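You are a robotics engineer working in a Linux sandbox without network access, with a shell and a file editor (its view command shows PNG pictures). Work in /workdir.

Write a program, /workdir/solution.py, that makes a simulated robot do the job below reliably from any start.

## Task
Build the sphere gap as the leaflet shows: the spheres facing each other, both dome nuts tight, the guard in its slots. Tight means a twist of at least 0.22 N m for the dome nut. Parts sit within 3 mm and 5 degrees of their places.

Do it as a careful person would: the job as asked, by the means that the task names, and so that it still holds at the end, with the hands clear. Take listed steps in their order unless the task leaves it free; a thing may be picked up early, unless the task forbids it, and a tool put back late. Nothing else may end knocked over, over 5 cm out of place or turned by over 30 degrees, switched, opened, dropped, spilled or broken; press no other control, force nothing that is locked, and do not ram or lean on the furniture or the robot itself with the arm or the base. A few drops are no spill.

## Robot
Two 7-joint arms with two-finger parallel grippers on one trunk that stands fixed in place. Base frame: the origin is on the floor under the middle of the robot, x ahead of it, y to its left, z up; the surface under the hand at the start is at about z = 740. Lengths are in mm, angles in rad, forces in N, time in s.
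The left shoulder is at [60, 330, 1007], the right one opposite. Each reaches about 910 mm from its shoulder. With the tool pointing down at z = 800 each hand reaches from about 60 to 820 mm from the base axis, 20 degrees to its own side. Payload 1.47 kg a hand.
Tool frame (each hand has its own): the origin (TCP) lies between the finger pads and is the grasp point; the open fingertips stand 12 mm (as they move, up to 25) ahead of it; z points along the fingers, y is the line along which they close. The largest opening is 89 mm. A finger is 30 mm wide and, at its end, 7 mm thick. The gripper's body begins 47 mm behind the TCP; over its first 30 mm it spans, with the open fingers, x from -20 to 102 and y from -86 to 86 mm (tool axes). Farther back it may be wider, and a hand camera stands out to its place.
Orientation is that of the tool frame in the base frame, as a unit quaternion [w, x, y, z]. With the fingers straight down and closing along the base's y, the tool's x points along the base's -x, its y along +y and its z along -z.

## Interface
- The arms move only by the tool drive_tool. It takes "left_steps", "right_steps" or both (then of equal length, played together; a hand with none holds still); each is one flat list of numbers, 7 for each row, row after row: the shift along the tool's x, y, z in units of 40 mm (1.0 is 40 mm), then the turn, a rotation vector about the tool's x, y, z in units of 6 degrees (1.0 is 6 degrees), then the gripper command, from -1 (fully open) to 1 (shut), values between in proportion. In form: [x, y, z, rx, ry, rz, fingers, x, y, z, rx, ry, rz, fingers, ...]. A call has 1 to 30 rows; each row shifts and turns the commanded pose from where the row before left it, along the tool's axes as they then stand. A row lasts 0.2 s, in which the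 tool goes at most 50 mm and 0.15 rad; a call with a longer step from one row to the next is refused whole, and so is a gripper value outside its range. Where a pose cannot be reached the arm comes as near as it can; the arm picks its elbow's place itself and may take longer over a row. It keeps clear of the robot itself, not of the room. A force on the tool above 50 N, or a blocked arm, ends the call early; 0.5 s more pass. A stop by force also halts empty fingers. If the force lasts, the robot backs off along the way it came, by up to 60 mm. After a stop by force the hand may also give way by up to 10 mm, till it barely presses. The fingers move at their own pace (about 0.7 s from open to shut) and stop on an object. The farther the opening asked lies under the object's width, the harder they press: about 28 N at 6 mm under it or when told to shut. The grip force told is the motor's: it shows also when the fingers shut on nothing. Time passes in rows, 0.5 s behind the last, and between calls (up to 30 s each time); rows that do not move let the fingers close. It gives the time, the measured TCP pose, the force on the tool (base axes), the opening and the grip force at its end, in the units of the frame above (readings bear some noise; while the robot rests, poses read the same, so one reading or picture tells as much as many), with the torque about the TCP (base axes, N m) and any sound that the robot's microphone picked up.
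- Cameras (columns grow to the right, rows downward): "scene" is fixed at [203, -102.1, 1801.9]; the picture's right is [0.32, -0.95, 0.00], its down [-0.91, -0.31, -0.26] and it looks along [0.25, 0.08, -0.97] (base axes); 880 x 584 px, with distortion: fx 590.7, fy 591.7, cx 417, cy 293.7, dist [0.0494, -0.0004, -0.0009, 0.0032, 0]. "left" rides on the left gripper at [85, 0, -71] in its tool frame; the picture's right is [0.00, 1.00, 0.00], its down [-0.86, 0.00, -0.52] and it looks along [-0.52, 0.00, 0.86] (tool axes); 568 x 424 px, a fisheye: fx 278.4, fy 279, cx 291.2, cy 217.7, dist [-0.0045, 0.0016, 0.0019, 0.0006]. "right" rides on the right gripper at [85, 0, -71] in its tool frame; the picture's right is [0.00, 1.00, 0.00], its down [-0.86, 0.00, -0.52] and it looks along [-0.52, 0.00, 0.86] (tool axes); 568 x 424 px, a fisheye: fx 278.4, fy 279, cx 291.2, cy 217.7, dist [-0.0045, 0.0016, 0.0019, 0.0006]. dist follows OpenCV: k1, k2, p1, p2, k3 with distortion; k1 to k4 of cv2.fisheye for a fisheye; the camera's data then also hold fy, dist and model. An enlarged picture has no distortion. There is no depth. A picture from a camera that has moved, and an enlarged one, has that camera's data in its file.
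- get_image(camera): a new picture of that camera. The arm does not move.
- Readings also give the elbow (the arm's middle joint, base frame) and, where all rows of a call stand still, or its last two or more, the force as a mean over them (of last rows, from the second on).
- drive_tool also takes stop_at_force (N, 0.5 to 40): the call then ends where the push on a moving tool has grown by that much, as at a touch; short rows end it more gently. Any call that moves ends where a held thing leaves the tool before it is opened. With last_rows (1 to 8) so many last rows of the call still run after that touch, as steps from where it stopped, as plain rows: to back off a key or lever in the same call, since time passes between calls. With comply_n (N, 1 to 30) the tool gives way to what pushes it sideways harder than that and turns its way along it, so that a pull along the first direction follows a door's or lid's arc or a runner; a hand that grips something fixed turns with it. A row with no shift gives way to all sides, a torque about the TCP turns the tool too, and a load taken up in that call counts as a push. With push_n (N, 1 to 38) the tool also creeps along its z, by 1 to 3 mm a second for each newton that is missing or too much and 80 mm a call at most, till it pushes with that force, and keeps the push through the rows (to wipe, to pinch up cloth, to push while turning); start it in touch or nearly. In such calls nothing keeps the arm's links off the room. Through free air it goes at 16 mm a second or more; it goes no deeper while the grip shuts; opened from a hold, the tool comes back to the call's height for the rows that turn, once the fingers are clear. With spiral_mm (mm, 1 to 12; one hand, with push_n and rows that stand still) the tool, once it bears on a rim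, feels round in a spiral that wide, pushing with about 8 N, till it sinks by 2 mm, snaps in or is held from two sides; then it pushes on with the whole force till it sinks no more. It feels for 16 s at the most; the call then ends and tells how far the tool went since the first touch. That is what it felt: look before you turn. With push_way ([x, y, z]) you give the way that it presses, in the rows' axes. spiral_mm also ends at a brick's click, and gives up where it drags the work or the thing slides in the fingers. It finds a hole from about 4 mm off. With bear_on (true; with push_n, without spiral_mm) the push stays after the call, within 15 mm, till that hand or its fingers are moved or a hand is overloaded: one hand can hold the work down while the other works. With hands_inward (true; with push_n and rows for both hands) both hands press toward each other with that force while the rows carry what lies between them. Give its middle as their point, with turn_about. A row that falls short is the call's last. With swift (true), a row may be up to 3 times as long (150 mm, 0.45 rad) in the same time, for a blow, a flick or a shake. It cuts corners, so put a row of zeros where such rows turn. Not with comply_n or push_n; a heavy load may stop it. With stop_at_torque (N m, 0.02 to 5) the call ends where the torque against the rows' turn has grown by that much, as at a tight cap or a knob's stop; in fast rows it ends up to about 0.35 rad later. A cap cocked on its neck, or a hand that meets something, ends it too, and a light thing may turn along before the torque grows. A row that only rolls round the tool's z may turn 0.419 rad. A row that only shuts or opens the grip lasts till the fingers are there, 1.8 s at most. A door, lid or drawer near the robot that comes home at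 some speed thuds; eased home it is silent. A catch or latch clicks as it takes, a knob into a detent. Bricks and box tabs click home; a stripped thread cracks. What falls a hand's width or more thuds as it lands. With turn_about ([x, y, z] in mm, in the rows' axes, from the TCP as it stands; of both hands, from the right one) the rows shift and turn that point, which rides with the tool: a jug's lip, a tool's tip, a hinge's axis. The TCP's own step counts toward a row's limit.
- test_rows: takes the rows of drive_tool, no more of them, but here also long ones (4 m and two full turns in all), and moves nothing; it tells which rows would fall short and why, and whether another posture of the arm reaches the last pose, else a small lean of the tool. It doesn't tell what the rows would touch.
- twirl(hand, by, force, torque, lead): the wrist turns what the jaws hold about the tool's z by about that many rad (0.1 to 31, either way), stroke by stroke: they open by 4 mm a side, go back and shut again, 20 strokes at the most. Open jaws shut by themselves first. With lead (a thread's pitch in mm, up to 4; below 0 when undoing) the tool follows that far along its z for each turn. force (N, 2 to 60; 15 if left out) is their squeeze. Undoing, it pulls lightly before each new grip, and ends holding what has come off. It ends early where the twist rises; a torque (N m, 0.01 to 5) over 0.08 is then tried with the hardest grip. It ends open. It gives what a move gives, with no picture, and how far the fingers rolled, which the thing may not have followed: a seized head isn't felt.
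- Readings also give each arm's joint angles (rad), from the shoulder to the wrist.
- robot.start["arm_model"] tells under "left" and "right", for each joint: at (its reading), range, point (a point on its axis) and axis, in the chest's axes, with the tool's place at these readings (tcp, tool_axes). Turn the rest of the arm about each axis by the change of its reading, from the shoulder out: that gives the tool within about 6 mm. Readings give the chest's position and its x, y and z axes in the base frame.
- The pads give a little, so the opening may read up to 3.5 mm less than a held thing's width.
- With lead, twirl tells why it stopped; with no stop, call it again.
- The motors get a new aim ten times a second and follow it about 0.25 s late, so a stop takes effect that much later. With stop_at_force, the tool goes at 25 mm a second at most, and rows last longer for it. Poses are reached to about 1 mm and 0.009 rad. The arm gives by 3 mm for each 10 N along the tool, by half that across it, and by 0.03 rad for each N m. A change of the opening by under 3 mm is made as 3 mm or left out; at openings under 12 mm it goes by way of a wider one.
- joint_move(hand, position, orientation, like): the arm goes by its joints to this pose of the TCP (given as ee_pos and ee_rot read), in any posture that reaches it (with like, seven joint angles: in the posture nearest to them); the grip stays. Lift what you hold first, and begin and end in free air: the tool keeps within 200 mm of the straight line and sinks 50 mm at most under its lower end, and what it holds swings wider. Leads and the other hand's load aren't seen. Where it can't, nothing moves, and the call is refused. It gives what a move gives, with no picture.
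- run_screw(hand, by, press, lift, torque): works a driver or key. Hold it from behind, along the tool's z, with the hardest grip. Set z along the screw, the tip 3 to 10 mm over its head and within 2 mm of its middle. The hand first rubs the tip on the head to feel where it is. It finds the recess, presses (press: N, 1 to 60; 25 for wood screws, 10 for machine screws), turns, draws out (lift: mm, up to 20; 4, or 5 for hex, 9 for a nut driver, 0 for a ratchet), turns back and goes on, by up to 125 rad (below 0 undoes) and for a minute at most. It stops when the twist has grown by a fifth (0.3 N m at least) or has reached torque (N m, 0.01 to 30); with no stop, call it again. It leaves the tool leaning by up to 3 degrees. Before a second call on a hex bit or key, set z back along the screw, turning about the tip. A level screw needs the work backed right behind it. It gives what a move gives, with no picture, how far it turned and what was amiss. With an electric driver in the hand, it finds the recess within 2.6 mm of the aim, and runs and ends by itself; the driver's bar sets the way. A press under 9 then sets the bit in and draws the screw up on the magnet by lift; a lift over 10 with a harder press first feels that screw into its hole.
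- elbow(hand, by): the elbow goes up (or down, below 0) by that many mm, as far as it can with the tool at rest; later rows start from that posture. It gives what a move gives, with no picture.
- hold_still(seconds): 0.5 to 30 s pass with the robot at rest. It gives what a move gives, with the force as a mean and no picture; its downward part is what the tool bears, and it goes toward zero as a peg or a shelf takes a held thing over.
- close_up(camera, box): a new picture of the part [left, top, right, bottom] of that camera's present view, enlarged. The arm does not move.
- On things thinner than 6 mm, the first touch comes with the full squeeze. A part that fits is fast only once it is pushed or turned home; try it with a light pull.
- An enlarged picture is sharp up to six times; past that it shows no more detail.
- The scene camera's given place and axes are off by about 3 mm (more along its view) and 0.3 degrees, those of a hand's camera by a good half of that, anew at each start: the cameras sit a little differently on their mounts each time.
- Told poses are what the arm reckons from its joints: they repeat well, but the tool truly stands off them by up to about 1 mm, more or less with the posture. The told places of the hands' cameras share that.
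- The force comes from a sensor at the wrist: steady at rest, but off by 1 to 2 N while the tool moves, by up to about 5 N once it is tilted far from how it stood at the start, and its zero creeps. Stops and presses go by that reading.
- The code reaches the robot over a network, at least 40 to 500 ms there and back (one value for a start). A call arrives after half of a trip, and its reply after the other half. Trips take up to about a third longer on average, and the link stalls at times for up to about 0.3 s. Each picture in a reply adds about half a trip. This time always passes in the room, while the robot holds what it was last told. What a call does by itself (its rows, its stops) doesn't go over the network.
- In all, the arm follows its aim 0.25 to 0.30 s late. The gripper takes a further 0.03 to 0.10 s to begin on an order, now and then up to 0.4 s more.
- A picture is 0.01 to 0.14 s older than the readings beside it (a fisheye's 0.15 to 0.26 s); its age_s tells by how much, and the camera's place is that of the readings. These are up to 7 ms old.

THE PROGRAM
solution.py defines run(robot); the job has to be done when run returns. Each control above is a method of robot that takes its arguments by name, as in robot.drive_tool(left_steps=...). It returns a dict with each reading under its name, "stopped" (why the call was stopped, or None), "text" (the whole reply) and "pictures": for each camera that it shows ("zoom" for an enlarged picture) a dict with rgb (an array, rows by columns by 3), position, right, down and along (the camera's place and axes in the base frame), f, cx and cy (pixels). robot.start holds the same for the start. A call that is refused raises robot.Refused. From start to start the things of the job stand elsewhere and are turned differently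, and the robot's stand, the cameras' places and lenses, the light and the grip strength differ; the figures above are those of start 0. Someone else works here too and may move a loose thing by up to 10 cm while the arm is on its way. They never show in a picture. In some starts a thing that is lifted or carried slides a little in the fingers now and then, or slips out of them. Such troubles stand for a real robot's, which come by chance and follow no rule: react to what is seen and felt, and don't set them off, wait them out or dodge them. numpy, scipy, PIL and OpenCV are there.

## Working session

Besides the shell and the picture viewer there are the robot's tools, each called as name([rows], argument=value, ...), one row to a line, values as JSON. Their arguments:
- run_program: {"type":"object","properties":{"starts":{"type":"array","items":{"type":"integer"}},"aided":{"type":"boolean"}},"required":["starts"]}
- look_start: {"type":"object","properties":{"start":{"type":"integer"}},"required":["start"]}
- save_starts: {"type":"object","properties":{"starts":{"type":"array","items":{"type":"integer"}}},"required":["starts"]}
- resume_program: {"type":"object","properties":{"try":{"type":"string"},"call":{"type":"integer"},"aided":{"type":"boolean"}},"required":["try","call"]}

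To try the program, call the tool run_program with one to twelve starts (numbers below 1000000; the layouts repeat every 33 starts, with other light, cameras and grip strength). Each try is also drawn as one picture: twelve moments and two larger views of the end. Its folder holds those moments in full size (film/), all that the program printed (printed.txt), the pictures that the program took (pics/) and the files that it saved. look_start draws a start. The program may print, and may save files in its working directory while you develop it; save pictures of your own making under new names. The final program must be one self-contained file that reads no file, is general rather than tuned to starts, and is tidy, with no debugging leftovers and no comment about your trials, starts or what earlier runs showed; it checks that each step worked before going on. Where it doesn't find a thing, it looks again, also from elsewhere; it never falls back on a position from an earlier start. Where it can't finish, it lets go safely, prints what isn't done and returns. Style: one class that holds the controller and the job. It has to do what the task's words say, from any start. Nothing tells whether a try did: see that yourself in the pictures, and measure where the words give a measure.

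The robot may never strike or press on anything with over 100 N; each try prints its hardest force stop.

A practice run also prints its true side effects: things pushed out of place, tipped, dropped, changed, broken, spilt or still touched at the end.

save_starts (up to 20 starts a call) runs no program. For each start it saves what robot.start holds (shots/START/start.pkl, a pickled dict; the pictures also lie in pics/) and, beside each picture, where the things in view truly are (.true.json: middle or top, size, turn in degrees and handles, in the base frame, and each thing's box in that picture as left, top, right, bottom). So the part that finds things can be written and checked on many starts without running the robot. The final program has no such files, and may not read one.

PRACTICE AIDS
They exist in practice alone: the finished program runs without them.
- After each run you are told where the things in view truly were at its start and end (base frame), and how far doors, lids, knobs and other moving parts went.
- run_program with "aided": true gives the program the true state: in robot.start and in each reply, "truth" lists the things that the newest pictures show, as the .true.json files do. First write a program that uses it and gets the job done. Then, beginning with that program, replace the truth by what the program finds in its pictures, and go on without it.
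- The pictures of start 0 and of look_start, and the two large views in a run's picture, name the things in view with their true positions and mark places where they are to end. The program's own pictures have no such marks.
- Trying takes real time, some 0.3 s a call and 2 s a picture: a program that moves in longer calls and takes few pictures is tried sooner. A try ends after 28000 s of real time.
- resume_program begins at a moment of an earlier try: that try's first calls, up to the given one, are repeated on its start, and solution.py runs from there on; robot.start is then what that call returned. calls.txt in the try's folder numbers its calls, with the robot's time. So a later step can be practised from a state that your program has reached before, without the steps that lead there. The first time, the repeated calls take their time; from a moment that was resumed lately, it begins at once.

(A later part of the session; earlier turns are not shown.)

```bash
sed -n 1000,1430p /workdir/solution.py
```

```text
def reach_for(arm, tools):
    """The way from the shoulder to the wrist."""
    return carry(tools, np.array([(0, 0, -WRIST)]))[..., 0, :] - shoulder_of(arm)


def within_reach(arm, tool):
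    """A tool pose as it is or, if it would stretch the arm, with the wrist tipped towards the shoulder."""
    pivot, way = pose(tool[:3, 3]), reach_for(arm, tool)
    turn = unit(np.cross(way, UP)) * max(length(way) + 10 - FULL_REACH, 0) / WRIST
    return pivot @ pose(turn=turn) @ inverse(pivot) @ tool


def strain(arm, tools):
    """A cost for stretching the arm; infinite too far out or with the camera turned right at the shoulder."""
    ways = reach_for(arm, tools)
    fine = (length(ways) < FULL_REACH) & ((unit(ways * (1, 1, 0)) * tools[..., :3, 0]).sum(-1) > -0.96)
    return np.where(fine, (np.maximum(length(ways) + 45 - FULL_REACH, 0) / 20) ** 2, np.inf)


def best_leg(arm, joints, start, end):
    """The straight way between two tool poses, turning the other way round if that has more room."""
    swing, ways = wrapped(lean_and_yaw(end)[1] - lean_and_yaw(start)[1]), []
    for laps in (0, -int(np.sign(swing))):
        extent = length(end[:3, 3] - start[:3, 3]) + 120 * abs(swing + 2 * np.pi * laps)
        path = between(start, end, np.linspace(0, 1, 3 + int(extent / 16)), laps)
        reached, room = follow(arm, joints, path[::-3][::-1])
        ways.append(Record(path=path, laps=laps, joints=reached, end=end, room=room, slow=False))
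        if room > 0 or abs(swing) < 0.1:
            break
    return max(ways, key=lambda way: way.room)


def leg(arm, joints, start, end):
    """A straight way between two tool poses that the arm can go, or None."""
    way = best_leg(arm, joints, start, end)
    return way if way.room > -arm.leeway else None


def legs_through(arm, joints, stops):
    """The legs from each tool pose to the next, or None if the arm can't go them all."""
    legs = []
    for start, end in zip(stops, stops[1:]):
        legs.append(leg(arm, legs[-1].joints if legs else joints, start, end))
        if not legs[-1]:
            return None
    return legs


def forearm_is_clear(arm, legs, scene):
    """Whether the forearm and the wrist keep off the table and the things at the ends of these legs."""
    joints = [carry(arm.chest, arm_state(arm, way.joints)[1]) for way in legs]
    line = np.concatenate([np.r_[np.linspace(points[3], points[5], 6), points[6:]] for points in joints])
    return line[:, 2].min() > TABLE + 70 and length(scene.points[::3, None] - line).min() > 70


def stays_clear(bodies, path, scene, spare=None):
    """Whether bodies that ride with the tool keep clear along a path: by spare mm more than the
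    margins or, without that, no less than at the path's lower end, its bearers there aside."""
    for solids, offset in bodies:
        if spare is None:
            least = gaps(solids, min(path[0], path[-1], key=lambda tool: tool[2, 3]) @ offset, scene)
            least = np.where(~scene.loose & (least < 1), -np.inf, np.minimum(least - 1.5, scene.margins))
        else:
            least = scene.margins + spare
        if any((gaps(solids, tool @ offset, scene) < least).any() for tool in path):
            return False
    return True


def route(arm, joints, start, end, bodies, scene, lifts=(0, 0), height=0.0):
    """A way up, across and down again as three legs, as near to the given height as may be."""
    floors, too_high = (start[2, 3] + lifts[0], end[2, 3] + lifts[1]), [np.inf]
    tops = np.arange(min(floors), max(*floors, TABLE + 370), 18.0)
    for top in tops[np.argsort(np.abs(tops - height - 9))]:
        corners = [raised(tool, max(top, floor) - tool[2, 3]) for tool, floor in zip((start, end), floors)]
        if top > min(too_high) or len(too_high) > 3 or not stays_clear(bodies, corners, scene, 10):
            continue
        legs = legs_through(arm, joints, [start, *corners, end])
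        if not legs:
            too_high.append(top)
        elif stays_clear(bodies, legs[1].path, scene, 10):
            upright = [between(one.path[0], one.end, np.linspace(0, 1, 2 * len(one.path))) for one in legs[::2]]
            return legs if all(stays_clear(bodies, path, scene) for path in upright) else None
    return None


def astride(start, end, axis):
    """Stops for the top-heavy guard close over the table: to an end of the base, then astride the
    post along the electrodes' axis."""
    first, last = (raised(tool, end[2, 3] + 22 - tool[2, 3]) for tool in (start, end))
    along = (start - end)[:3, 3] @ axis
    out = np.copysign(205, along)
    bend, door = pose(axis * (out - along)) @ first, pose(axis * out) @ last
    return [[start, first, *stops, last, end] for stops in ([], [door], [bend, door])]


def late_lifts(start, end, height):
    """Stops for a nut, which rolls far if it falls far: close over the table, and up only beside its post."""
    last, back = raised(end, height), (start - end)[:3, 3] * (1, 1, 0)
    for lift, aside, swing in product((25, 50), (110, 135, 160), (0, 25, -25, 50, -50, 75, -75)):
        if aside < length(back) - 15:
            first, door = raised(start, lift), pose(spin("z", swing)[:3, :3] @ unit(back) * aside) @ last
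            yield [start, first, raised(door, first[2, 3] - door[2, 3]), door, last, end]


def low_route(arm, joints, choices, bodies, scene, slow=False):
    """The legs through the first of these lists of stops that leaves room on the way."""
    for stops in choices:
        legs = stays_clear(bodies, stops[1:-1], scene, 4) and legs_through(arm, joints, stops)
        if legs and stays_clear(bodies, legs[0].path, scene) and all(
                stays_clear(bodies, way.path, scene, 4) for way in legs[1:-1]):
            return [Record(**{**vars(way), "slow": slow}) for way in legs]
    return None


def set_downs(arm, part, grip, places, scene, count, most=4):
    """The best ways to set a part, held by a grip, at one of the places."""
    frames = np.concatenate([alike(part, place.frame) for place in places])
    owners = np.repeat(np.arange(len(places)), len(frames) // len(places))
    tools, start = frames @ grip.tool, part.frame @ grip.tool
    tilts = tilt_of(-tools[:, :3, 2])
    costs = (np.array([getattr(place, "cost", 0.0) for place in places])[owners] + (tilts ** 2 - grip.later ** 2) / 625
             + 0.2 * (1 - tools[:, :3, 0] @ start[:3, 0]) + length(tools[:, :3, 3] - start[:3, 3]) / 400)
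    costs += np.where(tilts > LEVEL, np.inf, strain(arm, tools))
    solids, found = hand_solids(grip.width, min(grip.width + 12, FULL_OPENING), HOVER), []
    for index in np.argsort(costs)[:count]:
        if costs[index] < np.inf and len(found) < most:
            cost = costs[index] + crowding(solids, tools[index], scene)
            if cost < np.inf and (gaps(part.shape.solids, frames[index], scene) > 4)[scene.loose].all():
                found.append(Record(place=places[owners[index]], frame=frames[index], cost=cost))
    return sorted(found, key=lambda option: option.cost)


def laden_hand(part, grip):
    return [(hand_solids(grip.width, grip.width), np.eye(4)), (part.shape.solids, inverse(grip.tool))]


def carrying(arm, joints, part, grip, option, scene):
    """The legs on which a held part goes to its place, if the hand can also leave it there."""
    start, end = part.frame @ grip.tool, option.frame @ grip.tool
    bodies, legs, height = laden_hand(part, grip), None, ENTRY[part.kind] + 22
    if option.place.bearer and part.kind == "guard":
        legs = low_route(arm, joints, astride(start, end, option.frame[:3, 0]), bodies, scene, slow=True)
    if option.place.bearer and part.kind == "nut":
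        legs = low_route(arm, joints, late_lifts(start, end, height), bodies, scene)
    legs = legs or route(arm, joints, start, end, bodies, scene, (25, height))
    away = legs and leg(arm, legs[-1].joints, end, backed(end, HOVER))
    return legs if away and forearm_is_clear(arm, [legs[-1], away], scene) else None


def safer_shifts(part, goal, base, scene):
    """Shifts to where a part may be lifted with much less risk, the best first: what falls near
    the bench's open edges or on another thing's rim is apt to end on the floor."""
    shifts = grid(np.arange(-150, 151, 25), np.arange(-150, 151, 25), 0)
    shadows = carry(part.frame, part.shape.cloud[::10]) + shifts[:, None]
    room = (OPEN_EDGES - carry(inverse(base.frame), shadows.mean(1))[:, :2]).min(1)
    on_rim = cKDTree(scene.points[:, :2]).query(shadows[..., :2])[0].min(1) < 5
    risks = np.exp(-room / 35) + 0.4 * on_rim * np.exp(-room / 150)
    risks += (length(shifts) + length(shifts + (part.frame - goal)[:3, 3])) / 2000
    order = np.argsort(risks)[:40]
    return shifts[order[risks[order] < risks[length(shifts).argmin()] - 0.17]]


def carrying_inward(arm, joints, part, grip, option, scene, base):
    """The legs for a part that is first drawn in from the bench's edge, or None without need or room for it."""
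    start = part.frame @ grip.tool
    for shift in safer_shifts(part, option.frame, base, scene) if part.kind in LOW_LIFTS else ():
        first = raised(start, LOW_LIFTS[part.kind])
        door = pose(shift) @ first
        low = low_route(arm, joints, [[start, first, door, raised(door, 10)]], laden_hand(part, grip), scene, slow=True)
        onward = low and carrying(arm, low[1].joints, thing(part.kind, door @ inverse(grip.tool)), grip, option, scene)
        if onward:
            return low[:2] + onward
    return None


def fetching(arm, joints, tool, part, grip, scene, everything):
    """The legs on which the empty hand gets to hover before a part, and the last one in to it."""
    goal = part.frame @ grip.tool
    bodies = [(hand_solids(grip.opening, FULL_OPENING), np.eye(4))]
    legs = route(arm, joints, tool, backed(goal, HOVER), bodies, everything, height=TRAVEL_HEIGHT)
    last = legs and leg(arm, legs[-1].joints, backed(goal, HOVER), goal)
    return legs + [last] if last and forearm_is_clear(arm, [legs[-1], last], scene) else None


def over_nut(nut, yaw, height):
    """The tool upright over a nut on its stud, with the fingertips that high over the nut's seat."""
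    height += TABLE + POST_SEAT + NUT_HEIGHT - NUT_TRAVEL + tip_lead(NUT_WIDTH)
    return pose((*nut.frame[:2, 3], height)) @ spin("z", yaw) @ DOWNWARD


def resting_pose(hand, base, arm, ahead=-150, aside=340, yaw=294):
    """A pose high over the bench, from the base's middle; the right hand mirrors the left."""
    shoulder, side = shoulder_of(arm)[:2], HANDS[hand]
    way = base[:2] + (ahead, side * aside) - shoulder
    place = shoulder + unit(way) * np.clip(length(way), 260, 590)
    return pose((*place, TABLE + 335)) @ spin("z", side * yaw) @ DOWNWARD


# ---------------------------------------------------------------- the robot and its job

# Tours of the hands over the bench: ahead of the base's middle, aside of it, and the hand's yaw.
SURVEY = ((-110, 170, 15), (-60, 190, 100), (50, 160, 185), (-20, 260, 275))
WIDER_SURVEY = ((-60, 240, 40), (10, 290, 125), (70, 260, 180), (-60, 210, 255))
REST_POSTURE = (0.15, -0.7, -0.2, 2.3, -0.15, 1.5, 1.9)
FIRM_TWIST, LEAST_TWIST, PITCH, NUT_TURNS, STROKE, PULL = 0.33, 0.26, 1.5, 3, 255, 48
ATTEMPTS, IDLE_ATTEMPTS, ENOUGH_EDGES = 20, 4, 0.28
# A step that goes wrong raises the first; a search that finds nothing may raise the others.
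MISHAPS = (RuntimeError, ValueError, IndexError)


class SphereGapBuilder:
    """Drives the robot through the job. A step that goes wrong raises RuntimeError, upon which
    the hands are freed, the bench is looked at anew and the work goes on from what is found."""

    def __init__(self, robot):
        self.robot, self.state = robot, dict(robot.start)
        chest = pose(self.state["chest position"])
        chest[:3, :3] = np.transpose(self.state["chest axes"])
        self.arms = {}
        for hand in HANDS:
            model = self.state["arm_model"][hand]
            tool = pose(model["tcp"])
            tool[:3, :3] = np.transpose(model["tool_axes"])
            self.arms[hand] = Record(points=np.array(model["point"]), axes=unit(np.array(model["axis"])),
                                     zero=np.array(model["at"]), range=np.array(model["range"]),
                                     chest=chest, tool=tool, leeway=0.0)
        self.opening = dict.fromkeys(HANDS, FULL_OPENING)
        self.mounts, self.lenses = {}, {}
        self.base, self.things, self.views = None, [], []
        self.load, self.care, self.tried = None, 1.0, []

    # ------------------------------------------------------------ controller

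    def call(self, name, **arguments):
        try:
            reply = getattr(self.robot, name)(**arguments)
        except self.robot.Refused as refusal:
            raise RuntimeError(f"{name} was refused: {refusal}") from refusal
        self.state.update(reply)
        return reply

    def tool(self, hand):
        w, x, y, z = self.state[hand + "_ee_rot"]
        return pose(self.state[hand + "_ee_pos"], Rotation.from_quat([x, y, z, w]).as_rotvec())

    def joints(self, hand):
        return np.array(self.state[hand + "_joint angles"])

    def width(self, hand):
        return float(self.state[hand + "_gripper_width"])

    def flat(self, hand, rows):
        """Rows of shifts (mm) and turns (degrees) as the robot takes them."""
        fingers = np.full(len(rows), 1 - 2 * self.opening[hand] / FULL_OPENING)
        return np.c_[np.array(rows) / (40, 40, 40, 6, 6, 6), fingers].ravel().tolist()

    def in_reach(self, hand, legs):
        """Asks the robot whether a hand can go these legs from where it is."""
        count = min(4, 30 // len(legs))
        path = [way.path[round((step + 1) * (len(way.path) - 1) / count)] for way in legs for step in range(count)]
        steps = self.flat(hand, rows_along(np.array([self.tool(hand), *path])))
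        try:
            reply = self.robot.test_rows(**{hand + "_steps": steps})
        except self.robot.Refused:
            return False
        return "fall short" not in reply["text"]

    def drive(self, rows, **options):
        """Plays rows for each hand. Gives why they were stopped."""
        for first in range(0, max(map(len, rows.values())), 30):
            chunk = {hand + "_steps": self.flat(hand, steps[first:first + 30]) for hand, steps in rows.items()}
            stopped = self.call("drive_tool", **chunk, **options)["stopped"]
            if stopped:
                return stopped
        return None

    def glide(self, goals, step=45.0, turn=8.0, **options):
        """Moves hands straight to their goals, by at most step mm and turn degrees a row."""
        def rows(hand, count):
            return rows_along(between(self.tool(hand), goals[hand], np.linspace(0, 1, count + 1), laps[hand]))

        laps = {hand: best_leg(self.arms[hand], self.joints(hand), self.tool(hand), goals[hand]).laps for hand in goals}
        needed = max((length(rows(hand, 40).reshape(-1, 2, 3)) / (step, turn)).max() for hand in goals)
        return self.drive({hand: rows(hand, 1 + int(40 * needed)) for hand in goals}, **options)

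    def move(self, hand, goal, step=45.0, turn=8.0, exact=False, **options):
        """A move through free air; nothing may stop it."""
        for _ in range(3 if exact else 1):
            miss = inverse(self.tool(hand)) @ goal
            if length(miss[:3, 3]) < 0.2 and length(turn_of(miss)) < 0.003:
                return
            stopped = self.glide({hand: goal}, step, turn, **options)
            if stopped:
                raise RuntimeError(f"the {hand} hand was stopped: {stopped}")
        if length(self.tool(hand)[:3, 3] - goal[:3, 3]) > 8:
            raise RuntimeError(f"the {hand} hand fell short of its goal")

    def travel(self, hand, legs):
        for way in legs:
            self.move(hand, way.end)

    def unwind(self, hand):
        """Takes a resting arm back to its usual posture, from which the elbow strays with the moves."""
        if np.abs(self.joints(hand) - REST_POSTURE).max() > 0.4:
            with suppress(RuntimeError):
                self.call("joint_move", hand=hand, position=self.state[hand + "_ee_pos"],
                          orientation=self.state[hand + "_ee_rot"], like=list(REST_POSTURE))

    def set_fingers(self, hand, opening):
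        self.opening[hand] = min(opening, FULL_OPENING)
        self.drive({hand: np.zeros((2, 6))})

    def look(self, hand, point=None, radius=0.0):
        """A view from a hand's camera: the whole one, or enlarged round a point if that is in it."""
        if point is None:
            picture = self.call("get_image", camera=hand)["pictures"][hand]
        else:
            lens = self.lenses[hand]
            lens.camera = self.tool(hand) @ lens.offset
            middle = pixels(lens, point[None])[0]
            half = max(40.0, lens.focus[0] * np.arctan(radius / length(point - lens.camera[:3, 3])))
            box = np.clip([middle - half, middle + half], 0, lens.size).astype(int)
            if np.ptp(box, axis=0).min() < half:
                return None
            picture = self.call("close_up", camera=hand, box=box.ravel().tolist())["pictures"]["zoom"]
        view = make_view(picture, self.tool(hand), self.width(hand))
        view.camera, view.side = view.told @ self.mounts.get(hand, np.eye(4)), hand
        view.screens = [self.hand_body(other) for other in HANDS if other != hand]
        if point is None:
            self.lenses[hand] = Record(focus=view.focus, centre=view.centre, lens=view.lens,
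                                       size=view.valid.shape[::-1], offset=inverse(view.tool) @ view.told)
        return view

    # ------------------------------------------------------------ knowing the bench

    def hand_body(self, hand):
        """A hand as a thing that hides others and has to be kept clear of."""
        model = Record(opaque=packed(hand_pieces(self.width(hand))), cloud=HAND.cloud)
        return thing("hand", self.tool(hand), True, model)

    def others(self, *left_out):
        return [item for item in self.things if not any(item is one for one in left_out)]

    def scene(self, hand, *left_out):
        return scenery(self.others(*left_out) + [thing("next bench", self.base.frame, True)]
                       + [self.hand_body(other) for other in HANDS if other != hand], self.care)

    def tour(self, middle, stations, zoom=False):
        """Takes both hands through poses round a middle. Gives the whole and the enlarged views."""
        wide, close = [], []
        for number, station in enumerate(stations):
            self.glide({hand: resting_pose(hand, middle, self.arms[hand], *station) for hand in HANDS})
            wide += [self.look(hand) for hand in HANDS]
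            if zoom and number % 2 == 0:
                close += [self.look(hand, middle + 20 * UP, 135) for hand in HANDS]
        return wide, [view for view in close if view]

    def find_base(self):
        """Finds the base, and from it how the cameras sit. Gives the views of the tour round it."""
        places, middle = grid(np.arange(300, 760, 16), np.arange(-320, 321, 16)), np.array([510.0, 0.0, TABLE])
        views, _ = self.tour(middle, ((-110, 200, 20),))
        for stations in (((-30, 170, 60),), SURVEY[1:]):
            views += self.tour(middle, stations)[0]
            frames = candidates("base", places, painted(views, middle), 3)
            if likeness(SHAPES["base"], frames[:1], views)[0] > 0.4:
                break
        middle = frames[0, :3, 3]
        views, close = self.tour(middle, SURVEY, zoom=True)
        frames = candidates("base", places, painted(views, middle), 3)
        if likeness(SHAPES["base"], frames[:1], views)[0] < 0.35:
            raise RuntimeError("the base is not to be found")
        frame = fitted(SHAPES["base"], frames[0], views, (), 6, (8, 8, 0.1, 1e-3, 1e-3, 0.1))[0]
        frame = frame @ spin("z", 180 * (frame[1, 0] < 0))
        found = []
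        for hand in HANDS:
            mine = [[view for view in group if view.side == hand] for group in (views, close)]
            self.mounts[hand], seen = camera_mount(frame, *mine)
            found.append(inverse(frame) @ seen)
            for view in mine[0]:
                view.camera = view.told @ self.mounts[hand]
        shift, turn = np.mean([(off[:3, 3], turn_of(off)) for off in found], 0)
        frame = frame @ pose(shift, turn)
        self.base = thing("base", pose((*frame[:2, 3], TABLE), turn_of(frame) * UP), True)
        return views

    def survey(self, stations):
        """Looks at the whole bench from all round and finds each thing on it."""
        views = self.tour(self.base.frame[:3, 3], stations)[0] if self.base else self.find_base()
        self.glide({hand: resting_pose(hand, self.base.frame[:3, 3], self.arms[hand]) for hand in HANDS})
        for hand in HANDS:
            self.unwind(hand)
        self.things = things_in(painted(views, self.base.frame[:3, 3]), self.base, self.things)
        for view in views:
            view.paints = view.steps = None
        self.views = views
        for part in [item for item in self.things if not item.fixed]:
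            for seat in open_seats(part.kind, self.base, self.things):
                if sits(part, seat.frame, 3):
                    self.check_seated(part, seat)
            if not part.fixed and part.kind != "electrode" and tilt_of(part.frame[:3, 2]) > 8:
                part.views = self.close_ups(part, HANDS)
                part.frame = studied(part, views, self.others(part))

    def glance(self):
        """Makes sure that the loose parts in plain sight still are where they were."""
        wide = [self.look(hand) for hand in HANDS]
        for part in [item for item in self.things if not item.fixed]:
            screens = [thing(item.kind, item.frame, model=Record(opaque=item.shape.solids))
                       for item in self.others(part)]
            views = [view for view in wide if in_sight(view, carry(part.frame, part.shape.cloud), screens).mean() > 0.6]
            hands = [view.side for view in views]
            if views and not self.shows(part, views, 3) and not self.shows(part, self.close_ups(part, hands), 3):
                raise RuntimeError(f"one {part.kind} does not show where it was")

    def shows(self, part, views, reach):
        slack, pivot = (1, 1, 1, 0.01, 0.01, 0.01), pose(middle_of(part))
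        return fitted(part.shape, part.frame, views, self.others(part), reach, slack, pivot)[1] > ENOUGH_EDGES

    def close_ups(self, part, hands):
        views = [self.look(hand, middle_of(part), length(part.shape.half) + 14) for hand in hands]
        return [view for view in views if view]

    def views_against(self, bearer, part):
        """Both hands' views of a part, each set right by the bearer that it shows too."""
        views = []
        point = (middle_of(part) + part.frame[:3, 3]) / 2
        for eye in HANDS:
            view = self.look(eye, point, max(55.0, length(part.shape.half) + 10))
```

```bash
sed -n 1430,1846p /workdir/solution.py
```

```text
            view = self.look(eye, point, max(55.0, length(part.shape.half) + 10))
            if view:
                seen, met = fitted(bearer.shape, bearer.frame, [view], self.others(bearer), 4,
                                   (2, 2, 0.2, 1e-3, 1e-3, 1e-3), pose(point))
                if met > ENOUGH_EDGES:
                    shift = bearer.frame @ inverse(seen)
                    view.camera, view.tool = shift @ view.camera, shift @ view.tool
                    views.append(view)
        return views

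    # ------------------------------------------------------------ choosing the next move

    def plan(self, part, places, seating, *ignored):
        """The best way for either hand to take a part to one of the places, or None."""
        options = []
        for hand, arm in self.arms.items():
            mine = [place for place in places if self.on_side(hand, place.frame[:3, 3])]
            if not mine or not self.on_side(hand, middle_of(part)):
                continue
            scene, best = self.scene(hand, part, *ignored), np.inf
            across = max(-HANDS[hand] * (middle_of(part) - self.base.frame[:3, 3])[1], 0) / 100
            grips = picks(part, scene, seating, tilt_of(mine[0].frame[:3, 2]))
            for grip in [grip for grip in grips if strain(arm, part.frame @ grip.tool) < np.inf][:40]:
                goal = part.frame @ grip.tool
                grip.cost += strain(arm, goal) + 2.5 * sum(close_by(goal, tool) for tool in self.tried)
                for option in set_downs(arm, part, grip, mine, scene, 24 if grip.cost < best else 3):
                    best = min(best, grip.cost + option.cost)
                    options.append(Record(hand=hand, part=part, grip=grip, option=option, scene=scene, seating=seating,
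                                          cost=grip.cost + option.cost + across))
        fetched = {}
        for plan in sorted(options, key=lambda plan: plan.cost)[:120]:
            arm, key = self.arms[plan.hand], id(plan.grip)
            if key not in fetched:
                fetched[key] = fetching(arm, self.joints(plan.hand), self.tool(plan.hand), part, plan.grip,
                                        plan.scene, self.scene(plan.hand, *ignored))
            plan.legs = fetched[key]
            onward = plan.legs and carrying(arm, plan.legs[-1].joints, part, plan.grip, plan.option, plan.scene)
            if onward and self.in_reach(plan.hand, plan.legs + onward):
                return plan
        return None

    def on_side(self, hand, point):
        return HANDS[hand] * (point - self.base.frame[:3, 3])[1] > -225

    def plan_aside(self, part, onward=lambda: True, lean=None):
        """A plan to rest a part on a free spot, such that the onward plan can then be made."""
        places, kept = parking(part, self.base, self.things, lean), part.frame
        for _ in range(10):
            plan = self.plan(part, places, False)
            if plan is None:
                break
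            part.frame = plan.option.frame
            fits, part.frame = onward(), kept
            if fits:
                return plan
            places = [place for place in places
                      if length((place.frame - plan.option.frame)[:3] @ (0, 0, 100, 1)) > 75]
        return None

    def plan_righting(self, part):
        """A plan to stand a fallen part up, at once or by way of a better spot to lie on.
        A nut may be let go with a lean, from which it rights itself."""
        def at_once():
            return self.plan_aside(part) or part.kind == "nut" and self.plan_aside(part, lean=SELF_RIGHTING)

        return at_once() or self.plan_aside(part, at_once, NUT_RESTS[1] if part.kind == "nut" else 90)

    def gets_stranded(self, part):
        """Whether the parts that go in before it would leave no good grip on a part."""
        built = [item for item in self.things if item.fixed and item.kind == "post"]
        for kind in ("post", "electrode", "nut"):
            built += [thing(kind, seat.frame, True) for seat in open_seats(kind, self.base, built)]
        scene = scenery(built)
        if any(gaps(part.shape.solids, raised(part.frame, lift), scene)[:-1].min() < 5 for lift in range(0, 150, 8)):
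            return True
        scene = scenery(built + [item for item in self.things if item.kind not in STEPS])
        return all(grip.cost > 7 for grip in picks(part, scene, True, 90 * (part.kind == "electrode")))

    def plan_rescue(self, kind, places, loose):
        """Before the posts go in: a plan to clear away a part that they would hem in."""
        for part in loose:
            if kind == "post" != part.kind and nearness(part, places) < 100 and self.gets_stranded(part):
                yield self.plan_aside(part)

    def plan_progress(self, kind, places, loose):
        """Plans to seat a part or else to stand it up, to make room round it or to grip it anew."""
        wanted = [part for part in loose if part.kind == kind]
        fallen = [part for part in wanted if kind != "electrode" and tilt_of(part.frame[:3, 2]) > 20]
        for part in wanted:
            yield self.plan(part, places, True)
        for part in fallen:
            yield self.plan_righting(part)
        for part in wanted:
            for other in sorted(loose, key=lambda other: nearness(other, places + [part]))[:4]:
                if other is part or self.plan(part, places, True, other):
                    yield self.plan_aside(other, partial(self.plan, part, places, True))
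        for part in fallen:
            for other in sorted(loose, key=lambda other: nearness(other, [part]))[:3]:
                if other is not part:
                    yield self.plan_aside(other, partial(self.plan_righting, part))

    def next_plan(self, kind):
        """What to move next in order to get a part of this kind into its seat."""
        places = open_seats(kind, self.base, self.things)
        loose = [item for item in self.things if places and not item.fixed]
        loose.sort(key=lambda item: nearness(item, places))
        for planner, self.care in product((self.plan_rescue, self.plan_progress), (1.0, 0.4)):
            for plan in filter(None, planner(kind, places, loose)):
                return plan
        raise RuntimeError(f"no {kind} can be brought to its seat")

    # ------------------------------------------------------------ handling

    def confirm(self, hand, part, reach):
        """Looks at a part from close by. Gives how far it was from where it was thought to be."""
        fresh, before = self.close_ups(part, [hand]), part.frame
        part.views = part.views[-2:] + fresh
        if part.kind == "nut" and fresh and reach > 5:
            part.frame = way_up(part, fresh[0], self.others(part))
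        lean = 0.003 if tilt_of(part.frame[:3, 2]) < 1 else 0.04
        rise = 0.1 if lean < 0.01 and part.frame[2, 3] < TABLE + 1 else 2.0
        part.frame, _ = fitted(part.shape, part.frame, part.views + self.views * (len(part.views) < 2),
                               self.others(part), reach, (3, 3, rise, lean, lean, 0.1), pose(middle_of(part)))
        settle(part)
        if not self.shows(part, fresh, 2):
            raise RuntimeError(f"the {part.kind} is not where it was")
        return length(carry(part.frame, part.shape.cloud) - carry(before, part.shape.cloud)).max()

    def pick(self, plan):
        """Takes hold of the plan's part. Gives False if a close look calls for a new plan."""
        hand, part, grip = plan.hand, plan.part, plan.grip
        self.opening[hand] = grip.opening
        self.travel(hand, plan.legs[:-1])
        if self.confirm(hand, part, 6) > 6:
            return False
        goal = part.frame @ grip.tool
        self.tried.append(goal)
        self.move(hand, backed(goal, 45), 20)
        self.move(hand, goal, 5, stop_at_force=6)
        self.confirm(hand, part, 4)
        self.move(hand, part.frame @ grip.tool, 5, exact=True)
        self.set_fingers(hand, 0)
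        if not -4 < self.width(hand) - grip.width < 2.5:
            self.set_fingers(hand, grip.opening)
            raise RuntimeError(f"the fingers did not close on the {part.kind}")
        part.views = []
        held = Record(**{**vars(grip), "tool": inverse(part.frame) @ self.tool(hand)})
        self.load = Record(hand=hand, part=part, grip=held)
        return True

    def carry_to(self, option):
        """Lifts the load and takes it over its place; a slow way is gone in short moves that stop at a touch."""
        hand, part, grip = self.load.hand, self.load.part, self.load.grip
        self.feel_load()
        for leeway, self.care in ((0.0, self.care), (0.07, self.care), (0.07, 0.4)):
            arm = Record(**{**vars(self.arms[hand]), "leeway": leeway})
            task = arm, self.joints(hand), part, grip, option, self.scene(hand, part)
            legs = carrying_inward(*task, self.base) or carrying(*task)
            if legs:
                break
        else:
            raise RuntimeError(f"there is no way for the {part.kind}")
        self.move(hand, legs[0].end, 15)
        for way in legs[1:-1]:
            if not way.slow:
                self.move(hand, way.end, 25, 6)
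                continue
            for stop in way.path[:0:-2][::-1]:
                self.move(hand, stop, 5, 4, stop_at_force=8)
                self.feel_load()

    def feel_load(self):
        """Notes where the load is now, and makes sure that the fingers still hold it."""
        hand, part, grip = self.load.hand, self.load.part, self.load.grip
        part.frame = self.tool(hand) @ inverse(grip.tool)
        if abs(self.width(hand) - grip.width) > 5:
            raise RuntimeError(f"the {part.kind} has left the fingers")

    def sight_load(self, bearer):
        """Measures how the load sits in the fingers, against the bearer if there is one."""
        hand, part, grip = self.load.hand, self.load.part, self.load.grip
        self.feel_load()
        tool, views = self.tool(hand), self.views_against(bearer, part) if bearer else self.close_ups(part, HANDS)
        pivot = tool @ pose(UP * (tip_lead(grip.width) - grip.depth))
        slack = (1.5, 1.5, 2, 0.003, 0.01, 0.003) if part.kind == "nut" else (4, 1.5, 4, 0.01, 0.15, 0.01)
        for chosen in (views, [view for view in views if view.side == hand]):
            frame, met = max((fitted(part.shape, raised(part.frame, -slid), chosen, self.others(part), 7, slack, pivot)
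                              for slid in (0, 5, 10)), key=lambda fit: fit[1])
            if met > ENOUGH_EDGES:
                break
        else:
            raise RuntimeError(f"the {part.kind} is not to be made out in the fingers")
        change = length(carry(frame, part.shape.cloud) - carry(part.frame, part.shape.cloud)).max()
        part.frame, grip.tool = frame, inverse(frame) @ tool
        return change

    def lower(self, frame, height, force):
        """Lowers the load from a height over a pose till it bears. Gives how far above it is then."""
        hand, part, grip = self.load.hand, self.load.part, self.load.grip
        goal = frame @ grip.tool
        self.move(hand, raised(goal, height), 5, 4, exact=True, stop_at_force=10)
        self.glide({hand: raised(goal, -7)}, 1.5, stop_at_force=force)
        part.frame = self.tool(hand) @ inverse(grip.tool)
        return self.tool(hand)[2, 3] - goal[2, 3]

    def insert(self, option):
        """Puts the load into its seat, feeling round if it catches on the rim."""
        hand, part, grip = self.load.hand, self.load.part, self.load.grip
        entry, bearer = ENTRY[part.kind], option.place.bearer
        self.sight_load(bearer)
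        over = option.frame @ grip.tool
        self.move(hand, raised(over, max(self.tool(hand)[2, 3] - over[2, 3], entry + 10)), 12, 4)
        shifts = [(0, 0)] * 2 + [(size * np.cos(way), size * np.sin(way)) for size, count in ((1.0, 4), (2.0, 8))
                                 for way in np.arange(count) * 2 * np.pi / count]
        for number, shift in enumerate(shifts):
            self.move(hand, raised(option.frame @ grip.tool, entry + 6), 12, 4, exact=True)
            if number in (0, 1, 6):
                self.sight_load(bearer)
            if self.lower(pose((*shift, 0)) @ option.frame, entry + 4, 5 if part.kind == "electrode" else 7) < 2.2:
                return
            self.move(hand, raised(self.tool(hand), entry + 6 - (part.frame[2, 3] - option.frame[2, 3])), 8)
        raise RuntimeError(f"the {part.kind} does not go into its seat")

    def put_down(self, option):
        self.sight_load(None)
        if self.lower(option.frame, 10, 3) > 6:
            raise RuntimeError(f"the {self.load.part.kind} does not get down to the table")

    def let_go(self):
        hand, self.load = self.load.hand, None
        self.set_fingers(hand, self.width(hand) + 12)
        self.move(hand, within_reach(self.arms[hand], backed(self.tool(hand), HOVER)), 15)

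    def withdraw(self, hand):
        """Takes an empty hand to its place of rest."""
        arm, tool = self.arms[hand], self.tool(hand)
        rest = resting_pose(hand, self.base.frame[:3, 3], arm)
        bodies = [(hand_solids(self.opening[hand], FULL_OPENING), np.eye(4))]
        legs = route(arm, self.joints(hand), tool, rest, bodies, self.scene(hand), height=TRAVEL_HEIGHT)
        self.glide({hand: within_reach(arm, legs[0].end if legs else raised(tool, max(TRAVEL_HEIGHT - tool[2, 3], 0)))})
        self.opening[hand] = FULL_OPENING
        self.move(hand, rest)
        self.unwind(hand)

    def check_seated(self, part, seat):
        """Measures a part against its bearer, and notes whether it sits in its seat."""
        lean = 0.003 if part.kind == "nut" else 0.03
        part.frame, met = fitted(part.shape, part.frame, self.views_against(seat.bearer, part), self.others(part),
                                 5, (2, 2, 2, lean, lean, 0.05), pose(middle_of(part)))
        part.fixed = met > ENOUGH_EDGES and sits(part, seat.frame, 1.6 if part.kind == "nut" else 1)
        return part.fixed

    def carry_out(self, plan):
        hand, part = plan.hand, plan.part
        if not self.pick(plan):
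            return self.withdraw(hand)
        self.carry_to(plan.option)
        if plan.seating:
            self.insert(plan.option)
            self.let_go()
            if not self.check_seated(part, plan.option.place):
                raise RuntimeError(f"the {part.kind} is not in its seat")
        else:
            self.put_down(plan.option)
            self.let_go()
            settle(part)
            part.views = self.close_ups(part, HANDS)
            self.confirm(hand, part, 8)
        return self.withdraw(hand)

    # ------------------------------------------------------------ tightening

    def twist(self, hand):
        """The torque with which the hand tightens."""
        return float(self.state[hand + "_wrist_torque"][2])

    def roll(self, hand, degrees, step, lead=0.0, **options):
        count = 1 + int(0.999 * abs(degrees) / step)
        return self.drive({hand: [(0, 0, lead * degrees / count / 360, 0, 0, degrees / count)] * count}, **options)

    def grip_nut(self, hand, nut, yaw, height):
        """Rolls the open hand back to a yaw, with its fingertips that high over the nut's seat, and grips."""
        self.roll(hand, -((yaw - np.degrees(lean_and_yaw(self.tool(hand))[1]) + 20) % 360 - 20), 22)
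        self.move(hand, over_nut(nut, yaw, height), 5, exact=True, stop_at_force=8)
        free = self.twist(hand)
        self.set_fingers(hand, 0)
        if abs(self.width(hand) - NUT_WIDTH) > 4:
            self.set_fingers(hand, NUT_OPENING)
            raise RuntimeError("the fingers did not close on the nut")
        return free

    def tighten(self, nut):
        """Runs a nut down its stud, stroke by stroke above the electrode, then pulls it tight
        in a deeper grip with the fingers at both sides of the electrode."""
        hand = "left" if (nut.frame[:3, 3] - self.base.frame[:3, 3])[1] > 0 else "right"
        arm, self.opening[hand] = self.arms[hand], NUT_OPENING
        way = nut.frame[:3, 3] - shoulder_of(arm)
        first = np.degrees(np.arctan2(way[1], way[0])) + 315
        across = first - 30 - (first - 30 - np.degrees(np.arctan2(*self.base.frame[1::-1, 0]))) % 180
        legs = route(arm, self.joints(hand), self.tool(hand), over_nut(nut, first - 110, 50),
                     [(hand_solids(NUT_WIDTH, FULL_OPENING), np.eye(4))], self.scene(hand), height=TRAVEL_HEIGHT)
        if not legs:
            raise RuntimeError("there is no way to the nut")
        self.travel(hand, legs)
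        views = self.close_ups(nut, [hand])
        if views:
            nut.frame = way_up(nut, views[0], self.others(nut))
        if tilt_of(nut.frame[:3, 2]) > 20:
            nut.fixed = False
            return self.withdraw(hand)
        self.move(hand, over_nut(nut, first, 40))
        nut.frame, met = fitted(nut.shape, nut.frame, views + self.close_ups(nut, [hand]), self.others(nut),
                                4, (2, 2, 2, 0.003, 0.003, 0.003))
        if met < ENOUGH_EDGES:
            raise RuntimeError("the nut is not on its stud")
        for stroke in range(8):
            self.grip_nut(hand, nut, first, 11)
            bears = self.roll(hand, STROKE, 12 if stroke < NUT_TURNS * 360 // STROKE else 4, PITCH, stop_at_torque=0.1)
            self.set_fingers(hand, NUT_OPENING)
            if bears:
                self.move(hand, over_nut(nut, across + PULL / 2, 11))
                nut.tight = self.pull_tight(hand, self.grip_nut(hand, nut, across + PULL / 2, 4))
                self.set_fingers(hand, NUT_OPENING)
                self.move(hand, backed(self.tool(hand), HOVER if nut.tight else 8), 15)
            if nut.tight:
                return self.withdraw(hand)
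        raise RuntimeError("the nut does not come tight")

    def pull_tight(self, hand, free):
        """Turns on by small steps till the twist is firm, then eases the post back in its socket."""
        most = 0.0
        for _ in range(round(PULL / 1.5)):
            self.roll(hand, 1.5, 1.5, PITCH)
            most = max(most, self.twist(hand) - free)
            if most > FIRM_TWIST:
                break
        for _ in range(4):
            self.roll(hand, -1, 1)
            if self.twist(hand) - free < 0.03:
                break
        self.roll(hand, -1.5, 1.5)
        return most > LEAST_TWIST

    # ------------------------------------------------------------ the job

    def still_to_do(self):
        """The first step that is not done, or None."""
        for kind, count in STEPS.items():
            seated = [part for part in self.things if part.kind == kind and part.fixed]
            if kind == "nut" and not all(nut.tight for nut in seated):
                return "tighten"
            if len(seated) < count:
                return kind
        return None

    def work(self):
        """Does the steps that are left, in their order."""
        grips = len(self.tried)
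        for _ in range(24):
            step = self.still_to_do()
            if step is None:
                return
            if len(self.tried) > grips:
                self.glance()
            if step == "tighten":
                self.tighten(next(part for part in self.things if part.kind == "nut" and part.fixed and not part.tight))
            else:
                self.carry_out(self.next_plan(step))

    def free_hands(self):
        """After a mishap: sets down what is still held and takes both hands out of the way."""
        if self.load and abs(self.width(self.load.hand) - self.load.grip.width) < 5:
            hand, part, grip = self.load.hand, self.load.part, self.load.grip
            scene = self.scene(hand, part)
            with suppress(*MISHAPS):
                self.sight_load(None)
            with suppress(*MISHAPS):
                places = parking(part, self.base, self.things)
                for option in set_downs(self.arms[hand], part, grip, places, scene, 90, 30):
                    if carrying(self.arms[hand], self.joints(hand), part, grip, option, scene):
                        self.carry_to(option)
                        break
            with suppress(RuntimeError):
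                self.glide({hand: raised(self.tool(hand), TABLE - self.tool(hand)[2, 3])}, 3, stop_at_force=3)
        if self.load:
            with suppress(RuntimeError):
                self.let_go()
        for hand in 2 * list(HANDS) if self.base else ():
            with suppress(RuntimeError):
                self.withdraw(hand)

    def build(self):
        idle = 0
        for _ in range(ATTEMPTS):
            grips = len(self.tried)
            try:
                self.survey(WIDER_SURVEY if idle % 2 else SURVEY)
                self.work()
            except MISHAPS as trouble:
                print(f"Trouble: {trouble}.")
                self.free_hands()
            idle = idle + 1 if len(self.tried) == grips else 0
            if idle == IDLE_ATTEMPTS or not self.still_to_do():
                break
        self.report()

    def report(self):
        seated = [part for part in self.things if part.fixed]
        left = [f"{missing} {kind}(s) to seat" for kind, count in STEPS.items()
                if (missing := count - sum(part.kind == kind for part in seated))]
        if slack := STEPS["nut"] - sum(part.tight for part in seated):
            left.append(f"{slack} nut(s) to tighten")
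        print(f"Not done: {', '.join(left)}." if left else "The sphere gap is built.")


def run(robot):
    SphereGapBuilder(robot).build()
```

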